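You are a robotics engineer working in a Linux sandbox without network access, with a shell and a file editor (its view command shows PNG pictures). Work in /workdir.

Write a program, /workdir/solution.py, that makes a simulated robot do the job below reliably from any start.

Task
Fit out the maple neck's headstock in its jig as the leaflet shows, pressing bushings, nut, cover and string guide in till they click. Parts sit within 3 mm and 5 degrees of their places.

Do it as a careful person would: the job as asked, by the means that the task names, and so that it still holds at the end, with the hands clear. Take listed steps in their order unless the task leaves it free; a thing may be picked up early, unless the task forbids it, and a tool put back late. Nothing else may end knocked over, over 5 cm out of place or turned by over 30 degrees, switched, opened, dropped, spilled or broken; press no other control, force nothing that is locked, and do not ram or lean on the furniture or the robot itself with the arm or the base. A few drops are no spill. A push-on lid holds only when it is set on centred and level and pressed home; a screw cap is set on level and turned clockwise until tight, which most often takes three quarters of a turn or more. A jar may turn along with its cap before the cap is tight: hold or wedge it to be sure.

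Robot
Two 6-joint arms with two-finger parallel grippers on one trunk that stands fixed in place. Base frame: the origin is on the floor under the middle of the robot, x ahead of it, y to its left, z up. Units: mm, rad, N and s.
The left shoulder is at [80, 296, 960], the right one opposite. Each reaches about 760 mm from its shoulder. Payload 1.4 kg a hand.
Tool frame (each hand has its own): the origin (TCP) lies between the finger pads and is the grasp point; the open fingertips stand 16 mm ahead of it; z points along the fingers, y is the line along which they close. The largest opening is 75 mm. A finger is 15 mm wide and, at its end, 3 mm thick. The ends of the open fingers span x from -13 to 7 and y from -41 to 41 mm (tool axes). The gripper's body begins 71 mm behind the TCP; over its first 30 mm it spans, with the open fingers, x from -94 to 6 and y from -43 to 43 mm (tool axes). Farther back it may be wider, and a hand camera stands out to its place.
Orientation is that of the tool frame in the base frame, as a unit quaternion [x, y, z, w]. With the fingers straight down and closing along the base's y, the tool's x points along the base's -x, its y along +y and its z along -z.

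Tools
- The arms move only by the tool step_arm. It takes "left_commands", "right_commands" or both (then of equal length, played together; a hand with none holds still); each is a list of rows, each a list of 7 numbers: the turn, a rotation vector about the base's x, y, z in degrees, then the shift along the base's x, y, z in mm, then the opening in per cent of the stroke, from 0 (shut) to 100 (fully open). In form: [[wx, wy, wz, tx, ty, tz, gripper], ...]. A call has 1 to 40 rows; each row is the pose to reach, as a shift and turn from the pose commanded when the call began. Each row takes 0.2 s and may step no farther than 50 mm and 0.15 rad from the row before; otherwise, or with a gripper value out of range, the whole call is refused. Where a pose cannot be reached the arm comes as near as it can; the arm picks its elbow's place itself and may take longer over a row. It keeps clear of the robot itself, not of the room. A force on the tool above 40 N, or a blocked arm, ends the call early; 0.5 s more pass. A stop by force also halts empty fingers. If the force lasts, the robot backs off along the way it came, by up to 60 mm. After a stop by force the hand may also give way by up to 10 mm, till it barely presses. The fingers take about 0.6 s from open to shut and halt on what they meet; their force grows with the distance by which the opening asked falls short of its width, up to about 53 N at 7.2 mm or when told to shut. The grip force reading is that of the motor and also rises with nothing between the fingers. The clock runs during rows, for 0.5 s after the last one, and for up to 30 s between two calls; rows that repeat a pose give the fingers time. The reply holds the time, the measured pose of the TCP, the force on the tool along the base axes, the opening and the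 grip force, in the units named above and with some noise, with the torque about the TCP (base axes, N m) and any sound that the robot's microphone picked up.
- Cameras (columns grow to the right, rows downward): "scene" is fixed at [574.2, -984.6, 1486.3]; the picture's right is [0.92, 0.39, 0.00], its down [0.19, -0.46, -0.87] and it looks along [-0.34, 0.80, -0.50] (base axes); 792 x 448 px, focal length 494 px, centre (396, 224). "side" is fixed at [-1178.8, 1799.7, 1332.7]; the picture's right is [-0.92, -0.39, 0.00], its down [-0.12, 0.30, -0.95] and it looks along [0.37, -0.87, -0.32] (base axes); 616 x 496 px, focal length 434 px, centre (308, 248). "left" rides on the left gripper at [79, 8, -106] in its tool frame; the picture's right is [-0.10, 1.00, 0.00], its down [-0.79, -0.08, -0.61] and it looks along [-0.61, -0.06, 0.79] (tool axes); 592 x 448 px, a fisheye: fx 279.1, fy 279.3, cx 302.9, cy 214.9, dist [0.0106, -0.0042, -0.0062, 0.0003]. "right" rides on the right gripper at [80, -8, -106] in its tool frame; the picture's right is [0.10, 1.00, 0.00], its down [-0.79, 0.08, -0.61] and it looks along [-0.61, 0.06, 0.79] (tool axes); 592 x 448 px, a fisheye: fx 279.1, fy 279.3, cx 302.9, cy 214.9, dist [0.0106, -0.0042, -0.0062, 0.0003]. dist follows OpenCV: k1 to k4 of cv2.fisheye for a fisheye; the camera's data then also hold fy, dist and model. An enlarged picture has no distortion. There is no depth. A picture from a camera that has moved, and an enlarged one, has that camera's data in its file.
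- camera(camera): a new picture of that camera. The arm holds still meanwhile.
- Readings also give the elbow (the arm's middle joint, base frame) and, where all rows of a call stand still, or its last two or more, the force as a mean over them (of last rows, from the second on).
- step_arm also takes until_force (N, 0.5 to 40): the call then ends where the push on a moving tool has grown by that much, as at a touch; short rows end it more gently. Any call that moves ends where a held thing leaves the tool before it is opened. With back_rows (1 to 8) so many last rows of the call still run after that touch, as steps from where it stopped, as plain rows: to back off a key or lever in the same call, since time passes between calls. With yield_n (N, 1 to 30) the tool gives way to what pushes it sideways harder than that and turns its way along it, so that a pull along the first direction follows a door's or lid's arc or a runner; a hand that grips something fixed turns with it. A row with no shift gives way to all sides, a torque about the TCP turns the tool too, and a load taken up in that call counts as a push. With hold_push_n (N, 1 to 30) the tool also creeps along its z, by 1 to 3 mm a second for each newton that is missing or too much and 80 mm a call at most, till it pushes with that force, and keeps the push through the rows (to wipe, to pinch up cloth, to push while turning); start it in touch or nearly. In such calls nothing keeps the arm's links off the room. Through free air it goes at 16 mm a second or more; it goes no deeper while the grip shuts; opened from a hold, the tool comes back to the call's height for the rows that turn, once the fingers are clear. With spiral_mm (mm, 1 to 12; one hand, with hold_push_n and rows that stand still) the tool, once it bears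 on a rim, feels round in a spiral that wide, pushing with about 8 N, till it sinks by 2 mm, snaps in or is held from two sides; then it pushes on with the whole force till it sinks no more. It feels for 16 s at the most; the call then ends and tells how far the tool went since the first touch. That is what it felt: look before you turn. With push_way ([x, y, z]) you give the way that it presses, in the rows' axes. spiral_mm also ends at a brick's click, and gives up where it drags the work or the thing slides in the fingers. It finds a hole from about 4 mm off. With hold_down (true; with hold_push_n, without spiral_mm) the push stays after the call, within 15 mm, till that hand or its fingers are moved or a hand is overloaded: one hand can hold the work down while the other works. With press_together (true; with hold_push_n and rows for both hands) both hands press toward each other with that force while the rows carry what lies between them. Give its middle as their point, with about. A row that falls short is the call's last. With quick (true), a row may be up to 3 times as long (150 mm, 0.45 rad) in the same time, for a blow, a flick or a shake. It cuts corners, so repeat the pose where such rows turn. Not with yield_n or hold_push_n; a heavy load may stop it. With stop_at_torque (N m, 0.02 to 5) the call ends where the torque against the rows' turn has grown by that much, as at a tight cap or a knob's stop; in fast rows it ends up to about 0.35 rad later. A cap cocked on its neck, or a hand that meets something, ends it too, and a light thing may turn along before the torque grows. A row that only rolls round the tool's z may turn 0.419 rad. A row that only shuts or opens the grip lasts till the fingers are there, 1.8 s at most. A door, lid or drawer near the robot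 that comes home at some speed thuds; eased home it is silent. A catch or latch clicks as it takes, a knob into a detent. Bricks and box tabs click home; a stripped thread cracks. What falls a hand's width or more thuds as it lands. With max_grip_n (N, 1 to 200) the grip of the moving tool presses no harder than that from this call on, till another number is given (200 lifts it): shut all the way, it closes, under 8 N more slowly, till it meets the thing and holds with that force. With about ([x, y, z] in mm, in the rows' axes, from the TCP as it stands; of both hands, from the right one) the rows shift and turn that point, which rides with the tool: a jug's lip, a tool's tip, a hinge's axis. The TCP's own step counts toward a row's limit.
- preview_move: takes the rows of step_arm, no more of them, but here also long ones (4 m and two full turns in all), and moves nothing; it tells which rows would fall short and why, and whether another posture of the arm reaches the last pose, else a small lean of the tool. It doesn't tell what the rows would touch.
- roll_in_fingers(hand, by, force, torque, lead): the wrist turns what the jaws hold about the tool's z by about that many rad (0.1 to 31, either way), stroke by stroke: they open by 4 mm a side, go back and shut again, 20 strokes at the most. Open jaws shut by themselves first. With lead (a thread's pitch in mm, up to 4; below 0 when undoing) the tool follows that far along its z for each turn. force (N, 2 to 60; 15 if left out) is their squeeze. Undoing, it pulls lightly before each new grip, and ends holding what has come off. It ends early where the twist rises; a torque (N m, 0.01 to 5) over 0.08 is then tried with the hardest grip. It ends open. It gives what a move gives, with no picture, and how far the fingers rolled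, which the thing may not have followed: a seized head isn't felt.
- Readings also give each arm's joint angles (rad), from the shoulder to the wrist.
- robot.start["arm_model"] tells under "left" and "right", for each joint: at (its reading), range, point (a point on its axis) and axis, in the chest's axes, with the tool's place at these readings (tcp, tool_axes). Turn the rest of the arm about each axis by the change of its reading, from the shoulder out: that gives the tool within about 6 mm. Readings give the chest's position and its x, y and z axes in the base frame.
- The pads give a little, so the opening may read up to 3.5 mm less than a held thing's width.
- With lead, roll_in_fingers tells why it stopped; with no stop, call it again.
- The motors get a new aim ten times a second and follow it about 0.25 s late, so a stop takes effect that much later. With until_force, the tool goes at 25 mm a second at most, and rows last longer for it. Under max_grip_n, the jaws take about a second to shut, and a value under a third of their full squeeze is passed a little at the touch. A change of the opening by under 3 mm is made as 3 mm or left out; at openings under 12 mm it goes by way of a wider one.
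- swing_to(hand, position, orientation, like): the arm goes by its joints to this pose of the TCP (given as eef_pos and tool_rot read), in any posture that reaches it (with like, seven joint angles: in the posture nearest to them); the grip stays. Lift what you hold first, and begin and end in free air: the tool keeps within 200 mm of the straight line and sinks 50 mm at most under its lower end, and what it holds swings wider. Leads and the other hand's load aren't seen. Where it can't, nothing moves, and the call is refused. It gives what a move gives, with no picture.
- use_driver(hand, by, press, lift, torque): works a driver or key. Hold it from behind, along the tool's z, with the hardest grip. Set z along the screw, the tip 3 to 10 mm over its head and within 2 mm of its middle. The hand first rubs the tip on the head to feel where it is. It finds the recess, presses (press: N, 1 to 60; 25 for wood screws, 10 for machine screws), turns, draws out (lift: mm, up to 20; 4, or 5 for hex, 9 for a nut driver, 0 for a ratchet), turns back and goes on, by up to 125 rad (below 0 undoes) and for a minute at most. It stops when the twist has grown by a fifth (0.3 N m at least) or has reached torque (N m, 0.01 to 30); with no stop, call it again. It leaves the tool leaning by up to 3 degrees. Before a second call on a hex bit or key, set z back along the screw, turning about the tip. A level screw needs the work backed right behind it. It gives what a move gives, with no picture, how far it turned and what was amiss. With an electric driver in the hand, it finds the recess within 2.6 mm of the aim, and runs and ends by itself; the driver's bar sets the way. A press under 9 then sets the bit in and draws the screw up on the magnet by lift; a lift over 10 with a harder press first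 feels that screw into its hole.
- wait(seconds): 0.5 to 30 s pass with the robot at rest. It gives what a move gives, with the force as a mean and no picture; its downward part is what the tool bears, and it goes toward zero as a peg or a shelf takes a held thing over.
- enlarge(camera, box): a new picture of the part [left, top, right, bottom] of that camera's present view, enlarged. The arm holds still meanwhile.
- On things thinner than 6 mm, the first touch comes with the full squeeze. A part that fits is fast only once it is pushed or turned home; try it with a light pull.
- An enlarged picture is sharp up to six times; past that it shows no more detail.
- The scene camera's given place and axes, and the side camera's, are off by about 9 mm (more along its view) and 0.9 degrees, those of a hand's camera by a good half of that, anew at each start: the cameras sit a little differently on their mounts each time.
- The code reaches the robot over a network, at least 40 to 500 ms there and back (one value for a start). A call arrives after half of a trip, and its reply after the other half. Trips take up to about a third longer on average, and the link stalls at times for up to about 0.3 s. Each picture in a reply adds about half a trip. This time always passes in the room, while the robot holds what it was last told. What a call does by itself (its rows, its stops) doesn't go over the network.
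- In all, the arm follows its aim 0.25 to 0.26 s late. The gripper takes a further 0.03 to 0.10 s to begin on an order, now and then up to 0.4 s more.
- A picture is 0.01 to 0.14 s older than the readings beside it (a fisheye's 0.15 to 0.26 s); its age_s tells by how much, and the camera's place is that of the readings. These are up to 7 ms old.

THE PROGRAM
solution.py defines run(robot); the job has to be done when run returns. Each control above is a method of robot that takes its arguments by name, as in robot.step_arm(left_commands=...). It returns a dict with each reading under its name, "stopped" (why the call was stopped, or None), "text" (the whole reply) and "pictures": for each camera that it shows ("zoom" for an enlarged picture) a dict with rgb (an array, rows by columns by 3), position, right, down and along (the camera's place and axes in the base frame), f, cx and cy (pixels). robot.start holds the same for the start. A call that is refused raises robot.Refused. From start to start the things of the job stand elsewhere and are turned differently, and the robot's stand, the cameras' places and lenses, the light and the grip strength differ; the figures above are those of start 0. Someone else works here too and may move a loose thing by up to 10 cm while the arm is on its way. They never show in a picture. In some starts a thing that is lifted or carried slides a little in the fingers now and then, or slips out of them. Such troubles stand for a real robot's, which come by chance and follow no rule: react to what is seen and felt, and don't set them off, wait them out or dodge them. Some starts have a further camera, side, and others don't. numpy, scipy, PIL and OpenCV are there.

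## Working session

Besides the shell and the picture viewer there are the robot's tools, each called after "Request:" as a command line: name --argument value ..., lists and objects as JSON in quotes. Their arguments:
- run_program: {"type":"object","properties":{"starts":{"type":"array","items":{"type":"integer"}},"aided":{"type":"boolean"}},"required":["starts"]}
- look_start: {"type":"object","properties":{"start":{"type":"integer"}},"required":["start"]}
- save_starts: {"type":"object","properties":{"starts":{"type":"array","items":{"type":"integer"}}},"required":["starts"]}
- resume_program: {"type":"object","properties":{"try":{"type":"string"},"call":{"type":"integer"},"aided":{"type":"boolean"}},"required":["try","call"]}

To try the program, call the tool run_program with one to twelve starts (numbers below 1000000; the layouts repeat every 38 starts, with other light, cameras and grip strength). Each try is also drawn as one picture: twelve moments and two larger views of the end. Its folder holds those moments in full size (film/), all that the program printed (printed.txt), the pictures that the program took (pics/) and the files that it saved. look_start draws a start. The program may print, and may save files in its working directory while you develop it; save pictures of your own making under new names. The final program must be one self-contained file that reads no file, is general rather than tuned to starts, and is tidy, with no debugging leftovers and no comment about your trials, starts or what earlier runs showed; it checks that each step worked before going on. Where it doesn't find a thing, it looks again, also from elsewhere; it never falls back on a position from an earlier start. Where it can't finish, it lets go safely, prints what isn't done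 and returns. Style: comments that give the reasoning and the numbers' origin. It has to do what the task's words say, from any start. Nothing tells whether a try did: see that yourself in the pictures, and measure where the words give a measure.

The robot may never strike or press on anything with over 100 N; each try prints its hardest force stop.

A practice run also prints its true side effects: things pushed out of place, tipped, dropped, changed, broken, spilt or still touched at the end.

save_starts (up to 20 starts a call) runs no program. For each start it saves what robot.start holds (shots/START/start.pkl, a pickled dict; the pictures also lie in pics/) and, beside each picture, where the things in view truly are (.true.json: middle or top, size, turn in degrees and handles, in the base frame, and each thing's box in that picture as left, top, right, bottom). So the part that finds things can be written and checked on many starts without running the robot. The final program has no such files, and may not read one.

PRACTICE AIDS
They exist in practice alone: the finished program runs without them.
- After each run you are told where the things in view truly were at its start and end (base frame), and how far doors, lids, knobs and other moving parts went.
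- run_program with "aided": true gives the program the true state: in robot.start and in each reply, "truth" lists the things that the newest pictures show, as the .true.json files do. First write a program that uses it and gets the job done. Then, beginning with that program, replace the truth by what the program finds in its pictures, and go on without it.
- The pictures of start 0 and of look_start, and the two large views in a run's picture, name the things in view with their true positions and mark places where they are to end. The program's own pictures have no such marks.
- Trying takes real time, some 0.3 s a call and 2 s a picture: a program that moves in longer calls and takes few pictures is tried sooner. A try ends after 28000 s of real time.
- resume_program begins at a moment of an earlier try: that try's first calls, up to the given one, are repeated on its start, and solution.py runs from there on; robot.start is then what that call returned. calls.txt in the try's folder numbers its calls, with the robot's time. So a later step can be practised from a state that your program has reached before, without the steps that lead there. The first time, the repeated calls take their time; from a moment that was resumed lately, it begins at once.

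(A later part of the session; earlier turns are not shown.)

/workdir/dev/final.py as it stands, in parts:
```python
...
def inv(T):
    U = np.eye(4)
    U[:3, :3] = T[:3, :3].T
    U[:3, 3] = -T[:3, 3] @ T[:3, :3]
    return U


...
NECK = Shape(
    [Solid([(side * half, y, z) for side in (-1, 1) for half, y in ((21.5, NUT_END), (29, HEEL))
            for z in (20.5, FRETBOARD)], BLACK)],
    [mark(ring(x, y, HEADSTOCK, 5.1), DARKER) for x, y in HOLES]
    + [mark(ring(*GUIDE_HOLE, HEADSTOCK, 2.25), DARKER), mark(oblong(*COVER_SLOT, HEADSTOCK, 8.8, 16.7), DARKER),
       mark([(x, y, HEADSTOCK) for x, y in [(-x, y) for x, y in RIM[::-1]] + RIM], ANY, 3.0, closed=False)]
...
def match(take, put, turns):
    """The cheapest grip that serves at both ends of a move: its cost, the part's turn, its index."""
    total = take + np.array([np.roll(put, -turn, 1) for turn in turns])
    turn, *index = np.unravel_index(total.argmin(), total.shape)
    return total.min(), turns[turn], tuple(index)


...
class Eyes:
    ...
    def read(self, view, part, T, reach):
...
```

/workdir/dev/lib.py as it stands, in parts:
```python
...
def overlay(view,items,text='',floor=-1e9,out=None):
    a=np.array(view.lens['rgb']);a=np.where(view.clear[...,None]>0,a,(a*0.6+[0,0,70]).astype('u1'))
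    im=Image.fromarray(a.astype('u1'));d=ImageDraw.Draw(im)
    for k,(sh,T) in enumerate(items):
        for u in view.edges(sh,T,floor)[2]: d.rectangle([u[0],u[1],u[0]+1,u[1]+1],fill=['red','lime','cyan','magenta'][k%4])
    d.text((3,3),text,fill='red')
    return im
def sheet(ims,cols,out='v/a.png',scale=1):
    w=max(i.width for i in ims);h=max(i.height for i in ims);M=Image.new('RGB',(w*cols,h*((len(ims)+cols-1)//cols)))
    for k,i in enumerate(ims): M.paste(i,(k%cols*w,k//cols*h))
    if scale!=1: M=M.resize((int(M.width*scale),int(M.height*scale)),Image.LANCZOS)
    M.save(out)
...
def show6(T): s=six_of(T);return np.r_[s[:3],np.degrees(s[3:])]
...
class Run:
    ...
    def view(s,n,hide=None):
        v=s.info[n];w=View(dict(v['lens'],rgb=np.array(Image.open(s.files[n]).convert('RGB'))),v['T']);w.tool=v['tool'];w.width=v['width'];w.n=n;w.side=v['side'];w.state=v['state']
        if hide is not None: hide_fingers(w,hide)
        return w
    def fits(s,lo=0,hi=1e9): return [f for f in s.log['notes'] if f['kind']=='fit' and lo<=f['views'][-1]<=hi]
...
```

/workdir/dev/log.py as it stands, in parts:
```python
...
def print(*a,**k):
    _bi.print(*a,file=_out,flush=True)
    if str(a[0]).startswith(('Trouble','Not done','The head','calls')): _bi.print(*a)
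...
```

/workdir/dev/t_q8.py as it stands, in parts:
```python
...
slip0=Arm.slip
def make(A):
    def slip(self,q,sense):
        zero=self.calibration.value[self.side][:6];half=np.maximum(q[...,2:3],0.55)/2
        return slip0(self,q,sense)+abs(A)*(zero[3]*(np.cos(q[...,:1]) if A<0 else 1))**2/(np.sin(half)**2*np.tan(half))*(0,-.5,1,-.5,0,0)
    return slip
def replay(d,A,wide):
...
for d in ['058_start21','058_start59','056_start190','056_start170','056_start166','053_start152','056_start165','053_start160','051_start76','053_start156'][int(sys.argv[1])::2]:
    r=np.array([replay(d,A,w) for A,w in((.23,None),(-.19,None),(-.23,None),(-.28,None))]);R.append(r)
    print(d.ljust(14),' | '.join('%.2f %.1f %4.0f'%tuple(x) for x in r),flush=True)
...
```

```bash
cd /workdir; python3 - <<'E'
s=open('dev/t_q8.py').read()
a=s.index("        zero=self");b=s.index("    return slip\n")
s=s[:a]+"""        zero=self.calibration.value[self.side][:6];k=-abs(A)*zero[3]*(np.cos(q[...,:1]) if A<0 else 1)
        h=np.maximum((q[...,2:3]-.24)/2,.12)
        return slip0(self,q,sense)+(np.arccos(np.clip(np.cos(h+k/np.sin(h))+k,-1,1))-h)*(0,-1,2,-1,0,0)
"""+s[b:]
s=s.replace("((.23,None),(-.19,None),(-.23,None),(-.28,None))","((.42,None),(-.34,None),(-.42,None),(-.48,None))").replace("A==-.23","A==-.42")
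open('dev/t_q9.py','w').write(s)
E
export OMP_NUM_THREADS=1 OPENBLAS_NUM_THREADS=1; (python3 dev/t_q9.py 0 > /tmp/a0 &  python3 dev/t_q9.py 1 > /tmp/a1; wait); cat /tmp/a0 /tmp/a1; sed -n 167,213p dev/src/e_world.py; sed -n 243,418p dev/src/e_world.py
```

```text
[1.5 1.1 2.2 0.6 2.2 1.  2.3 0.9 1.7 1.7 1.3 2.4 0.6 2.1 1.3 1.8 2.3 2.4 1.9 2.3 1.  4.3 2.3 1.5 1.5]
[[ 0.6  0.7  0.3  0.3  0.8  0.6  1.   0.9  0.2  0.6  1.1  0.5  1.2  0.9  1.   1.   0.3  0.9]
 [-0.8  0.1 -0.1 -0.   0.6 -0.3 -1.  -0.1  0.4 -0.1  0.4 -0.3 -0.   0.2  0.1  0.7  0.2 -0.2]
 [ 0.2 -0.1  0.1  0.1 -0.3  0.2 -0.1  0.2  0.1  0.2 -0.1  0.   0.5 -0.4  0.4  0.1  0.4  0. ]]
[  39.3   -8.7    3.3 -100.8    4.9   44. ]
058_start21    0.89 1.5  109 | 1.00 1.7   93 | 0.87 1.4   92 | 0.69 1.1  142
056_start190   0.46 0.8   44 | 0.48 0.8   48 | 0.45 0.8   43 | 0.47 0.8   45
056_start166   0.49 0.9   71 | 0.54 1.1   69 | 0.45 0.8   69 | 0.40 0.6   70
056_start165   0.39 0.8   80 | 0.38 0.8   85 | 0.39 0.8   82 | 0.39 0.8   82
051_start76    0.44 1.1   63 | 0.46 1.1   57 | 0.44 1.1   61 | 0.44 1.2   67
[[0.53, 1.01, 73.17], [0.57, 1.1, 70.24], [0.52, 0.98, 69.61], [0.47, 0.89, 81.28]]
058_start59    0.94 1.4   82 | 1.00 1.8   69 | 0.94 1.3   75 | 0.57 1.0  151
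056_start170   0.44 0.9   68 | 0.59 1.1   68 | 0.44 1.0   68 | 0.42 0.9   70
053_start152   0.46 1.1   77 | 0.45 1.1   71 | 0.46 1.1   75 | 0.46 1.1   82
053_start160   0.39 0.6   85 | 0.41 0.7   85 | 0.39 0.6   84 | 0.38 0.6   85
053_start156   0.52 0.8   66 | 0.53 0.8   61 | 0.50 0.8   65 | 0.49 0.8   71
[[0.55, 0.96, 75.49], [0.6, 1.11, 70.8], [0.55, 0.95, 73.39], [0.46, 0.88, 91.81]]
    @staticmethod
    def beside(points, T, body):
        """How far the points lie outside the footprint of a body at pose T (below 0: inside)."""
        ways = ring(0, 0, 0, 1, 16) @ spin(z=yaw_of(T))[:3, :3].T
        return (points @ ways.T - (carry(T, body) @ ways.T).max(0)).max(-1)

    def surfaces(self):
        """The broad surfaces of rack, jig and neck: height, pose and body. Pins and leaflet bear nothing."""
        return [(carry(thing.T, body)[:, 2].max(), thing.T, body) for thing in self.things() if thing not in self.parts
                for body in thing.shape.bulk if 10 < np.ptp(body[:, 0]) < 100]

    def ground(self, places):
        """The height of the topmost surface at the place(s)."""
        return np.max([np.where(self.beside(places, T, body) < 0, height, BENCH)
                       for height, T, body in self.surfaces()], 0)

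    def is_ground(self, level, place, within):
        return np.any(np.abs(self.ground(np.vstack([place, ring(*place, within, 8)])) - level) < 1)

    def clearance(self, points, skip=None):
        """How clear the points are of everything: 1 stands for 6 mm beside a thing or 3 mm above it."""
        clear = (points[..., 2] - BENCH) / 3
        middle = points.reshape(-1, 3).mean(0)
        for thing in self.things(skip):
            for body in thing.shape.bulk:
                if self.beside(middle, thing.T, body) < 300:
                    above = (points[..., 2] - carry(thing.T, body)[:, 2].max()) / 3
                    low = above < 1
                    beside = self.beside(points[low], thing.T, body) / 6
                    clear[low] = np.minimum(clear[low], np.maximum(above[low], beside))
        return clear

    def mask(self, view, skip=None):
        """Rule out what the hand and the known parts (but one) hide in a view."""
        hide_fingers(view)
        for part in self.parts:
            if part is not skip and part.T is not None and norm(part.T[:3, 3] - view.T[:3, 3]) < 700:
                view.cover(part.shape, part.T, 1.0, self.ground(part.T[:3, 3]))
        return view

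    def free_spots(self):
        """Places on the bare bench, between its front edge and the jig, where a part can be set down."""
        spots = carry(self.jig.T, list(itertools.product(range(-215, -80, 25), range(-130, 400, 25), [0])))
        room = np.min([self.beside(spots, thing.T, body) for thing in self.things() for body in thing.shape.bulk], 0)
        return spots[room > min(50, room.max() - 5)]




def guesses(bench, kind, view, place, reach, rests):
    """Fits of a part near the line of sight through `place`: in each of these rests, on each ground there."""
    eye, fits = view.T[:3, 3], []
    for level in {BENCH} | {round(height) for height, _, _ in bench.surfaces()}:
        spot = eye + (place - eye) * (level + 6 - eye[2]) / (place[2] - eye[2])
        for rest in rests if bench.is_ground(level, spot, 0.7 * reach) else []:
            poses = turned(shift(*spot[:2], level) @ rest, spot, kind.yaws(rest))
            fit = recognise(kind, view, poses, reach, level + 0.7)
            if fit.count > 40 and bench.is_ground(level, carry(fit.T, kind.middle), 4):
                fits.append(fit)
    return sorted(fits, key=lambda fit: -fit.merit)


def overlook(arm, tool, place, least):
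    """The tool's pose, raised by `least` mm or till the camera looks down on the place at 45 degrees.

    Seen at a flatter angle, a small error in a thing's height makes a large one in its place.
    """
    camera = tool @ arm.camera_mount()
    way = place - camera[:3, 3]
    slant = max(np.pi / 4, np.arccos(-camera[2, 2]) - 0.5)  # it must stay within 0.5 rad of the picture's middle
    return raised(tool, max(least, norm(way[:2]) / np.tan(slant) + way[2]))


def vantage(arm, point, back, tilt=5, yaw=0):
    """A pose in reach, as near as can be to the one asked, that shows the point clear of the fingers."""
    grid = np.array(list(itertools.product(range(-20, 55, 5), range(-90, 91, 10), (-40, 0, 50, 100))))
    aside = shift(0.325 * (106 + back) - 79, 0, -back)  # the point lies 18 degrees off the fingers' direction
    inward = unit((arm.pivots[0] - point) * (1, 1, 0))
    poses = np.array([hand_at(point + short * inward, *angles) @ aside for *angles, short in grid])
    cost = np.where(arm.room(poses) > 0.15, np.abs(grid - (tilt, yaw, 0)) @ (1, 0.3, 1), np.inf)
    if np.isinf(cost.min()):
        raise Failure(f'the {arm.side} arm cannot look at {np.round(point)}')
    return poses[cost.argmin()]


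# --------------------------------------------------------------------------- choosing grips

CRUISE = BENCH + 72  # the tallest things in the way are the posts in the jig, 56 mm high
# The fingers open so many mm wider than what they take: widely if there is room, as a landing hand swings by 6 mm.
ROOMY, TIGHT = 19, 10
Move = collections.namedtuple('Move', 'cost arm grasp width spare goal last')  # last: the goal is the seat


def awkwardness(bench, arm, part, tools, height, opening=None):
    """How near each tool pose is to the arm's stops and to things other than the part; inf if it won't do."""
    room = np.minimum(arm.room(tools), arm.room(raised(tools, max(0, CRUISE - height) + 10)))
    clear = np.zeros(room.shape)
    if room.max() > 0.04:
        reached, points = tools[room > 0.04], hand_points(opening or part.kind.opening)
        points = points @ np.swapaxes(reached[:, :3, :3], 1, 2) + reached[:, None, :3, 3]
        clear[room > 0.04] = bench.clearance(points, part).min(1)
    cost = 3 * np.maximum(0, 1 - room / 0.25) ** 2 + 3 * np.maximum(0, 1 - clear) ** 2
    for way in (gap(failed, tools) for failed in bench.shunned):
        cost += 1.5 * ((norm(way[..., :3]) < 15) & (norm(way[..., 3:]) < 0.35))
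    return np.where(clear > 0.15, cost + bench.whim * bench.dice.random(room.shape), np.inf)


def grip_costs(bench, arm, part, T, spare=ROOMY):
    """For each of the kind's grips, how bad it is with the part at T and the fingers open by `spare` mm."""
    tools = T @ part.kind.grasps
    tilt = np.degrees(np.arcsin(-tools[..., 2, 0]))  # a level camera judges distance badly
    lean = np.degrees(np.arcsin(tools[..., 2, 1]))
    facing = np.cross(tools[..., :3, 1], (0, 0, 1))[..., :2] @ unit(T[:2, 3] - arm.pivots[0, :2])  # 1: straight out
    cost = awkwardness(bench, arm, part, tools, T[2, 3], part.kind.width + spare)
    cost += ((tilt - 5) / 40) ** 2 + (np.maximum(0, tilt - 30) / 15) ** 2 + (lean / 25) ** 2 + 0.15 * (1 - facing)
    return np.where(tools[..., 2, 2] < -0.5, cost, np.inf)


def entry_costs(bench, arm, part, seat, grasps):
    """For each of the kind's feet and each grasp, how awkward the tipped entry is."""
    kind = part.kind
    poses = [seat @ kind.tipped(foot, kind.inside, 0, kind.tip) for foot in kind.feet]
    return np.array([awkwardness(bench, arm, part, T @ grasps, seat[2, 3]) for T in poses])


def seat_costs(bench, arm, part, seat):
    """For each of the kind's grips, how bad it is for bringing the part into its seat."""
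    kind = part.kind
    upright = grip_costs(bench, arm, part, raised(seat, 3 + max(0, kind.entry - kind.tips)), TIGHT)
    return upright + 0.5 * entry_costs(bench, arm, part, seat, kind.grasps).min(0) + kind.barred


def match(take, put, turns):
    """The cheapest grip that serves at both ends of a move: its cost, the part's turn, its index."""
    total = take + np.array([np.roll(put, -turn, 1) for turn in turns])
    turn, *index = np.unravel_index(total.argmin(), total.shape)
    return total.min(), turns[turn], tuple(index)


def handover_spots(bench, arms, part):
    """Free spots on the bench, the handiest for all these arms first. An arm is most at ease 380 mm out."""
    spots = bench.free_spots()
    reach = np.max([np.abs(norm(spots[:, :2] - arm.pivots[0, :2]) - 380) for arm in arms], 0)
    return spots[np.argsort(reach + 0.1 * norm(spots - part.T[:3, 3]))]


def standing_moves(bench, arms, part, spare, seat, end):
    """The moves that take a standing part toward its seat.

    Only the first arm reaches the seats, at the costs `end`. A part that it can't bring there in one go is first
    set down on the bench, by either arm, where and how it suits.
    """
    kind, first = part.kind, arms[0]
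    take = {arm: grip_costs(bench, arm, part, part.T, spare) + kind.barred for arm in arms}
    cost, turn, index = match(take[first], end, kind.turns)
    yield Move(cost, first, kind.grasps[index], kind.width, spare, seat @ spin(z=YAWS[turn]), True)
    detour = 1.2 if kind is not COVERS else 2.5  # the cost of handling it twice; the cover tips over easily
    if cost > detour + end.min() and kind is not GUIDES:  # the guide doesn't stand on its pin
        for arm in (arm for arm in arms if take[arm].min() < np.inf):
            for spot in handover_spots(bench, (first, arm), part)[:6:3]:
                there = {a: grip_costs(bench, a, part, shift(*spot)) for a in {first, arm}}
                for turn in ANY_WAY:
                    onward = match(np.roll(there[first], -turn, 1) + kind.barred, end, kind.turns)[0]
                    cost, _, index = match(take[arm], there[arm], [turn])
                    goal = shift(*spot) @ spin(z=YAWS[turn])
                    yield Move(cost + onward + detour, arm, kind.grasps[index], kind.width, spare, goal, False)


def fallen_grasps(part, height, width, axis):
    """The grasps that pinch a fallen part along a level line, at one of its kind's holds."""
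    T, shape = part.T, part.shape
    point = carry(T, (0, 0, height))
    line = unit(np.cross(T[:3, 2], DOWN) + (0, 0.02, 0)) if axis is None else T[:3, axis]
    yaw, dip = np.degrees(np.arctan2(line[1], line[0])), min(4, point[2] - shape.bottom(T) - 1.2)
    grasps = [inv(T) @ shift(*point) @ pinch(0, -dip, tilt, yaw + side) for tilt in TILTS for side in (-90, 90)]
    return np.array([grasp for grasp in grasps
                     if abs(line[2]) < 0.25 and not shape.holds_any(carry(grasp, hand_points(width + TIGHT)))])


def righting_moves(bench, arms, part, spare, seat):
    """The moves for a fallen part: it is taken with the hand tilted one way, and put down tilted the other.

    That turns it by some 80 degrees at most. Let go of within 12 degrees of upright, it stands.
    Otherwise it falls again, but onto a better side or in a handier place.
    """
    kind = part.kind
    for arm, (height, width, axis) in itertools.product(arms, kind.holds):
        grasps = fallen_grasps(part, height, width, axis)
        take = awkwardness(bench, arm, part, part.T @ grasps, part.T[2, 3], width + spare) if len(grasps) else [np.inf]
        if np.isinf(np.min(take)):
            continue
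        grasps, take = grasps[take < np.inf], take[take < np.inf] + 0.5 * (width != kind.width)
        spot = handover_spots(bench, (arms[0], arm), part)[0]
        out = unit(spot[:2] - arms[0].pivots[0, :2])
        bearing = np.degrees(np.arctan2(*(spot - arm.pivots[0])[1::-1]))
        hands = np.array([hand_at(spot, tilt, bearing + yaw) for tilt in TILTS for yaw in (0, -60, 60)])
        goals = hands[:, None] @ np.linalg.inv(grasps)
        goals[..., 2, 3] += spot[2] - part.shape.bottom(goals)
        lean, top = np.degrees(np.arccos(np.clip(goals[..., 2, 2], -1, 1))), goals[..., :2, 2] @ out
        if kind is GUIDES:  # it doesn't stand. With its top pointing outward, it can be taken straight to its hole.
            rest = 10 + np.abs(lean - 80) / 10 - 2 * top
        else:
            rest = np.where(lean < 12, lean / 10, 8 + lean / 20)
        cost = take + rest + awkwardness(bench, arm, part, goals @ grasps, spot[2], width + TIGHT)
        index = np.unravel_index(cost.argmin(), cost.shape)
        yield Move(cost[index], arm, grasps[index[1]], width, spare, goals[index], False)
        if kind is GUIDES and arm is arms[0] and width == kind.width:
            goals = np.array([seat @ spin(z=yaw) for yaw in YAWS])
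            cost = take + awkwardness(bench, arm, part, raised(goals, 3)[:, None] @ grasps, seat[2, 3])
            cost += 0.5 * np.array([entry_costs(bench, arm, part, goal, grasps).min(0) for goal in goals])
            index = np.unravel_index(cost.argmin(), cost.shape)
            yield Move(cost[index], arm, grasps[index[1]], width, spare, goals[index[0]], True)


def next_move(bench, arms, part, seat, end):
    """The best next move toward its seat for a loose part; one of infinite cost if there is none."""
    best = Move(np.inf, *[None] * 6)
    for spare, risk in (ROOMY, 0), (TIGHT, 1.5):
        if best.cost > 2 + risk:
            moves = (standing_moves(bench, arms, part, spare, seat, end) if lean_of(part.T) < 25
                     else righting_moves(bench, arms, part, spare, seat))
            best = min([best, *(move._replace(cost=move.cost + risk) for move in moves)], key=lambda move: move.cost)
    return best
```

```bash
cd /workdir; grep -n "slip(\|\.room(\|limits\|joints()" dev/src/*.py | cut -c1-170; python3 - <<'E'
import glob,re
for d in sorted(glob.glob('runs/05[36]_*')):
    L=open(d+'/dev.txt').read().split('\n');mv=''
    for i,l in enumerate(L):
        if l.startswith('move'): mv=l[5:18]
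        m=re.match(r'\s+(line|base) \[(.*)\] (\S+) (\d+)',l)
        if m and (float(m[3])<0.8): print(d[5:],i,mv,l.strip(),'|',L[i+1].strip()[:90])
E
```

```text
dev/src/d_arm.py:83:        self.limits = np.array(model['range'])[self.JOINTS]
dev/src/d_arm.py:84:        self.limits[2, 0] = 0.24  # here the elbow is stretched out
dev/src/d_arm.py:137:            q = np.clip(q, *(self.limits + (-0.1, 0.1)).T)  # true angles may lie beyond the read ones
dev/src/d_arm.py:142:    def slip(self, q, sense):
dev/src/d_arm.py:164:        return q + self.slip(q, sense)
dev/src/d_arm.py:179:        q = q - self.slip(q, 0)
dev/src/d_arm.py:183:        return np.min([*np.moveaxis(np.minimum(q - self.limits[:, 0], self.limits[:, 1] - q), -1, 0),
dev/src/d_arm.py:215:        path, far = np.array(path), self.joints()
dev/src/d_arm.py:227:        readings = path - self.slip(path, np.array(senses))
dev/src/d_arm.py:229:        return list(np.clip(aims, *(self.limits + (0.01, -0.01)).T))
dev/src/d_arm.py:235:        if np.isnan(path).any() or path[-1, 2] < min(0.4, self.joints()[2] - 0.06):
dev/src/d_arm.py:376:                arm.swing(arm.aims([arm.joints()])[0])
dev/src/e_world.py:275:    cost = np.where(arm.room(poses) > 0.15, np.abs(grid - (tilt, yaw, 0)) @ (1, 0.3, 1), np.inf)
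dev/src/e_world.py:291:    room = np.minimum(arm.room(tools), arm.room(raised(tools, max(0, CRUISE - height) + 10)))
dev/src/g_hands.py:185:            if arm.room(raised(goal, kind.over) @ inv(arm.held)) < -0.05:
dev/src/h_neck.py:31:            print('neck grip', arm.side, 'roll', self.roll, 'y %.0f tilt %.0f room %.2f' % (grip[1, 3], lean_of(grip @ spin(y=180)), arm.room(self.ov
dev/src/h_neck.py:52:        cost = (3 * np.maximum(0, 1 - arm.room(tools).min(0) / 0.2) ** 2 + 3 * np.maximum(0, 1 - clear) ** 2
dev/src/h_neck.py:91:        return poses[np.minimum(arm.room(shift(z=40) @ poses @ self.grips[arm]), 0.1).argmax()]
053_start152 980 string guide  line [-0.73 -0.09  0.22 -0.07 -0.09 -0.02] 0.71 38 | see string guide [ 610.74 -124.93  779.42    0.02   -0.07   76.1 ] 0.84 160
053_start153 103 machine head  base [ 0.18  0.17 -0.04  0.01 -0.3   0.39] 0.77 144 | land 1 [ 0.4  -0.42  1.22] [0. 0. 0.]
053_start153 110 machine head  line [-0.42  0.01  0.09  0.1  -0.16  0.4 ] 0.77 129 | seated machine head [-0.07 -0.22 -0.04 -0.4  -0.46  0.44] 0.95 191
053_start156 720 string guide  base [ 1.31 -0.09  0.29  0.08 -0.01 -0.12] 0.06 47 | land 2 [-0.51  0.32  0.07] [ 1.11 -0.49  0.71]
053_start157 439 truss rod cov line [ 11.95 -11.58   2.57   0.01  -0.24   0.  ] 0.08 64 | see truss rod cover [ 526.86 -167.01  779.49    0.14    0.13    0.99] 0.94 187
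053_start160 433 truss rod cov line [-7.67  9.51 -1.37 -1.13 -0.57  1.07] 0.07 97 | see truss rod cover [ 460.97 -227.83  779.33    0.09    0.01    0.41] 0.84 186
053_start160 435 truss rod cov line [-2.49 11.07 -1.99 -1.4  -0.06  0.65] 0.10 90 | see truss rod cover [ 461.1  -229.3   780.43   -6.08   -5.73   -1.66] 0.96 186
053_start162 320 bushing [ 349 line [-0.66  0.67 -0.28 -0.05  0.07 -0.02] 0.79 61 | see bushing [ 588.77 -238.11  780.27    0.14    0.33 -164.6 ] 1.00 85
053_start163 117 machine head  base [-1.33  0.13  0.41 -0.05  0.07 -0.07] 0.60 117 | land 1 [ 0.63 -0.8   0.44] [0. 0. 0.]
053_start163 124 machine head  line [-0.96 -0.18  0.05 -0.03 -0.01 -0.05] 0.64 106 | seated machine head [-0.7  -0.3   0.04 -0.24 -0.17  0.31] 0.98 191
053_start163 509 bushing [ 421 line [-0.34 -0.84 -0.17  0.03  0.02 -0.04] 0.64 36 | seated bushing [ 0.13 -0.73 -0.04  0.18  0.26 -0.  ] 0.27 66
053_start163 559 truss rod cov line [ 0.75  4.56 -5.78  3.03 -0.35  0.25] 0.42 43 | see truss rod cover [ 532.32 -277.08  779.23    0.2    -0.2     1.61] 1.00 185
053_start163 561 truss rod cov line [ 0.16  5.9  -3.44  0.73 -2.75 -0.87] 0.65 31 | see truss rod cover [ 532.23 -282.27  779.76    1.2     4.83    3.15] 0.99 186
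056_start164 446 truss rod cov line [-4.03  9.    1.32 -0.31  0.03 -0.52] 0.07 69 | seated truss rod cover [ 0.58  0.19 -0.21 -0.14  0.18  0.55] 1.00 115
056_start166 275 bushing [405. line [14.13 -3.39 -4.05  0.24  8.12  0.89] 0.73 62 | seated bushing [0. 0. 0. 0. 0. 0.] 0.00 0
056_start167 479 truss rod cov line [-7.68  7.99 -1.01 -0.15 -0.23  1.3 ] 0.02 87 | seated truss rod cover [ 1.12  0.78 -0.18  0.4  -0.    0.27] 0.99 135
056_start168 103 machine head  base [-0.46  0.24  0.4   0.23 -0.08  0.16] 0.70 125 | land 1 [-1.44 -0.3   0.4 ] [0. 0. 0.]
056_start170 388 bushing [363. base [-1.48  0.42  0.23 -0.05 -0.08  0.04] 0.42 97 | post [ 0.1  -0.45  0.01] 0.21 113
056_start171 564 truss rod cov line [-10.26 -10.29   0.7   -0.16   0.2   -0.05] 0.06 52 | seated truss rod cover [ 0.67  0.21 -0.08  1.46  1.5   0.51] 0.99 184
056_start190 523 string guide  line [ 0.18 -0.23  0.24 -0.16 -0.05  0.05] 0.77 35 | seated string guide [-0.89 -0.59 -0.31  0.27 -0.14  0.  ] 0.79 158
056_start190 530 string guide  line [ 0.07 -0.34  0.36 -0.13 -0.07  0.04] 0.71 35 | seated string guide [-0.45 -0.55 -0.23  0.23  0.06 -0.  ] 0.85 177
056_start191 103 machine head  base [ 0.15  0.09  0.01  0.11 -0.02 -0.02] 0.73 116 | land 1 [ 0.33 -1.44  0.68] [0. 0. 0.]
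056_start191 110 machine head  line [-0.02  0.07  0.35  0.08 -0.16  0.28] 0.79 105 | seated machine head [ 0.01 -0.24 -0.07 -0.32 -0.39  0.24] 0.92 192
056_start191 476 string guide  base [0. 0. 0. 0. 0. 0.] 0.00 0 | land 1 [ 0.19 -0.38  0.09] [0. 0. 0.]
056_start191 491 string guide  line [-0.56 -0.03  0.01  0.01 -0.   -0.12] 0.59 32 | seated string guide [ 0.53 -0.    0.08  0.08  0.09 -0.  ] 0.32 176
```

```bash
cd /workdir; python3 - <<'E'
exec(open('/workdir/dev/q.py').read())
ims=[]
for d in ('056_start164','056_start167','053_start157','056_start166','056_start170','053_start163'):
    r=Run('runs/'+d)
    for f in r.fits(300):
        if f['shape']=='NECK' and f['support']<0.5 and f['a'][0][0] in(2,1.5):
            v=r.view(f['views'][0],1.5);ims.append(overlay(v,[(NECK,f['T0']),(NECK,f['T'])],'%s %d %.2f/%d'%(d,f['views'][0],f['support'],f['count'])));print(d,f['views'],show6(inv(f['T0'])@f['T']));break
sheet(ims,3,scale=0.9)
E
```

```text
056_start164 [642] [0. 0. 0. 0. 0. 0.]
056_start167 [711] [0. 0. 0. 0. 0. 0.]
053_start157 [648] [0. 0. 0. 0. 0. 0.]
056_start166 [389] [ 0.4  -0.14 -0.01 -0.    0.   -0.05]
056_start170 [327] [-0.27  0.68  0.22  0.03  0.01 -0.01]
053_start163 [783] [0. 0. 0. 0. 0. 0.]
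```

View /workdir/v/a.png

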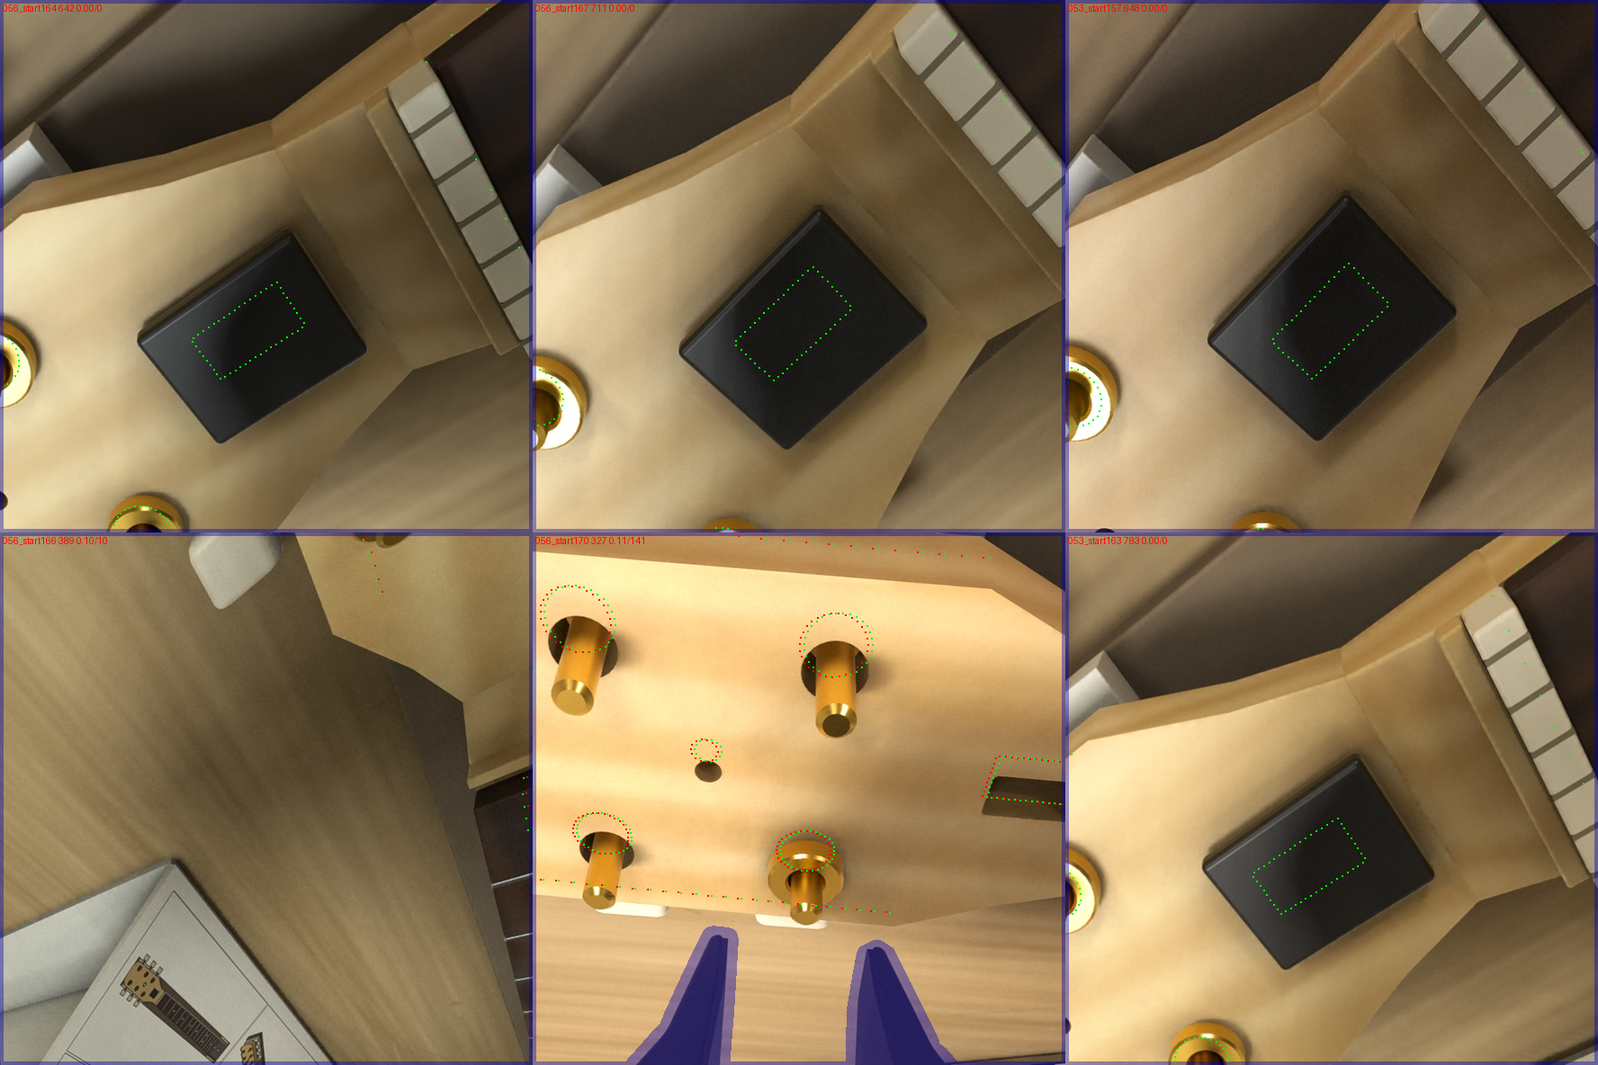

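```bash
cd /workdir; sed -n 1,121p dev/src/e_world.py; cat dev/ed.py
```

```text
# --------------------------------------------------------------------------- things and their grips

TILTS, YAWS = np.arange(-50, 51, 5), np.arange(0, 360, 15)  # the grips that are considered, in degrees
ANY_WAY, EITHER_WAY, ONE_WAY = range(24), (0, 12), (0,)  # as indices into YAWS
DOWN = np.array([0.0, 0.0, -1.0])


def around(point, radius):
    """The corners of an octahedron, to tell a camera which space to take in."""
    return np.asarray(point) + radius * np.vstack([np.eye(3), -np.eye(3)])


def turned(T, point, angles):
    """T turned about the vertical through `point`, by each of the angles (degrees)."""
    return [shift(*point) @ spin(z=angle) @ shift(*-np.asarray(point)) @ T for angle in angles]


def pinch(height, tips, tilt, yaw, lean=0.0):
    """The tool's pose that pinches the z axis at `height`, with the fingers' lowest edge at `tips`."""
    sine, cosine = np.sin(np.radians(tilt)), np.cos(np.radians(tilt))
    end, back, front = FINGER[0][:3]
    x = (back + front) / 2 + 4 * sine  # a tilted pad holds a flat thing near its lower corner
    z = end - (height - tips - max((front - x) * sine, (back - x) * sine)) / cosine
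    return hand_at((0, 0, height), tilt, yaw, lean) @ shift(-x, 0, -z)


@functools.lru_cache(16)
def hand_points(opening):
    """Points on the hand in the tool's frame: fingers, palm, wrist motor and camera."""
    sections = np.array(FINGER)
    points = [*itertools.product((-94, -45, 8), (-48, 0, 48), [-60]), *itertools.product([-130], (-45, 45), [-180]),
              *around((86, 0, -115), 20)]
    for z in (14.3, 7, -2, -12.4, -24, -35, -46.7, -72):
        x0, x1, y0, y1 = (np.interp(-z, -sections[:, 0], column) for column in sections.T[1:])
        x0 = min(x0, 1.1 * (z + 72) - 94)  # the back edge counts as running straight to the palm's corner
        points += [(x, side * (opening / 2 + y), z)
                   for x in np.linspace(x0, x1, 4) for y in (y0 - 4, y1) for side in (-1, 1)]
    return np.array(points)


@dataclasses.dataclass(eq=False)
class Kind:
    """A kind of loose part. Heights are in the part's own frame."""

    name: str
    shape: Shape
    tone: tuple  # its colour and
    size: int  # its breadth, for spotting it from afar
    width: float  # It is pinched where it is this wide,
    height: float  # at this height,
    tips: float  # with the fingers reaching down to here,
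    grips: tuple  # and closing at one of these yaws.
    entry: float  # how far it goes into its hole
    over: float  # how far above its seat it first meets something: the hole's rim or the post's tip
    feet: list  # It enters with one of these points of its lower edge first,
    inside: float  # aimed this far inside the hole,
    tip: float  # tipped by so many degrees,
    sunk: float  # and has entered once it is this far down.
    falls: list  # the turns (degrees about x and y) after which it can also lie on level ground
    holds: list  # where it can be pinched then: height, width, and along which axis (None: any across z)
    press: float = None  # the opening of the fingers whose tips can press it home; None if it sits loose
    round: bool = False

    def __post_init__(self):
        self.opening, self.top = self.width + 10, self.shape.points[:, 2].max()
        self.middle = np.array([0, 0, self.height / 2])
        self.radius = norm(self.shape.points - self.middle).max()
        self.rests = [spin(*turn) @ shift(*-self.middle) for turn in [(0, 0)] + self.falls]
        self.rests = [raised(T, -self.shape.bottom(T)) for T in self.rests]
        self.grasps = np.array([[pinch(self.height, self.tips, tilt, yaw) for yaw in YAWS] for tilt in TILTS])
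        self.barred = np.where(np.isin(range(len(YAWS)), self.grips), 0, np.inf)
        self.turns = ANY_WAY if self.round else ONE_WAY

    def yaws(self, T, span=180):
        """The turns about the vertical that are worth trying when looking for it near pose T."""
        return [0] if self.round and abs(T[2, 2]) > 0.99 else sorted(range(-span, span + 1, 10), key=abs)

    def ways(self, foot):
        """The level directions in which `foot` lies from the middle, and in which it slides to the hole's wall."""
        low = unit(np.array(foot) if self.round else np.sign(foot))
        return low, -low if self.over > self.entry else low  # a bore's wall lies outside its post

    def tipped(self, foot, inside, depth, tip):
        """The part's pose over its seat with `foot` so far inside the rim and below it, tipped by `tip` degrees."""
        low, way = self.ways(foot)
        place = foot - inside * way + (depth - self.over) * DOWN
        return shift(*place) @ spin(*tip * np.cross(low, DOWN)) @ shift(*-np.array(foot))


HEADS = Kind('machine head', HEAD, GOLD, 31, width=5.8, height=30, tips=22.5, grips=ANY_WAY, entry=5, over=5,
             feet=oblong(0, 0, 0, 21.6, 17.6), inside=3.5, tip=8, sunk=3.0, holds=[(30, 5.8, None)],
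             falls=[(90, 0), (-90, 0), (102, 0), (-102, 0), (0, -90), (0, -106), (0, 140)])
BUSHINGS = Kind('bushing', BUSHING, GOLD, 31, width=14.2, height=8.5, tips=4.8, grips=ANY_WAY, entry=6.1, over=19.1,
                feet=ring(0, 0, 0, 3.2, 6), inside=1.8, tip=12, sunk=4.0, press=8.5, round=True,
                falls=[(0, 69), (0, 90), (0, 180)], holds=[(8.5, 14.2, None), (1.5, 9.5, None)])
NUTS = Kind('nut', NUT, WHITE, 21, width=6, height=8.5, tips=6, grips=EITHER_WAY, entry=4.8, over=4.8,
            feet=[(0, 3, 0)], inside=2, tip=5, sunk=2.0, press=0,
            falls=[(90, 0), (180, 0)], holds=[(7, 43, 0), (4, 43, 0)])
COVERS = Kind('truss rod cover', COVER, BLACK, 45, width=30, height=9.2, tips=6.8, grips=EITHER_WAY, entry=7.2,
              over=7.2, feet=oblong(0, 0, 0, 8, 16), inside=3, tip=12, sunk=3.2, press=0,
              falls=[(0, 38), (41, 0), (0, 90), (0, 180)], holds=[(9.2, 30, 1), (9.2, 24, 0), (1.5, 16, 1)])
GUIDES = Kind('string guide', GUIDE, STEEL, 21, width=12, height=15.5, tips=11, grips=ANY_WAY, entry=7.3, over=7.3,
              feet=ring(0, 0, 0, 2, 6), inside=1.6, tip=15, sunk=3.2, press=0, round=True,
              falls=[(0, 74), (0, 90), (0, 180)], holds=[(15.5, 12, None), (3, 4, None)])


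class Thing:
    """A shape at pose T. A part also has a kind, and has no pose while it is lost or in a hand."""

    def __init__(self, shape, T=None, kind=None):
        self.shape, self.T, self.kind = shape, T, kind
        self.seat = None  # once it is fitted: its pose in the frame of the jig or the neck
        self.last = None  # the place where it got lost
        self.homes = []  # its pose at the outset, and those in the seats that it was bound for
        self.doubts = 0  # how often in a row it has seemed to lie otherwise than was thought

    def lose(self, place):
        self.T, self.seat, self.last = None, None, np.array(place)


def edit(p,*pairs):
    p='/workdir/dev/src/'+p if '/' not in p else p
    s=open(p).read()
    for a,b in pairs:
        if isinstance(a,tuple):
            i=s.index(a[0]);j=s.index(a[1],i) if a[1] else len(s);s=s[:i]+b+s[j:]
        else:
            assert s.count(a)==1,(p,a,s.count(a))
            s=s.replace(a,b)
    open(p,'w').write(s)
```

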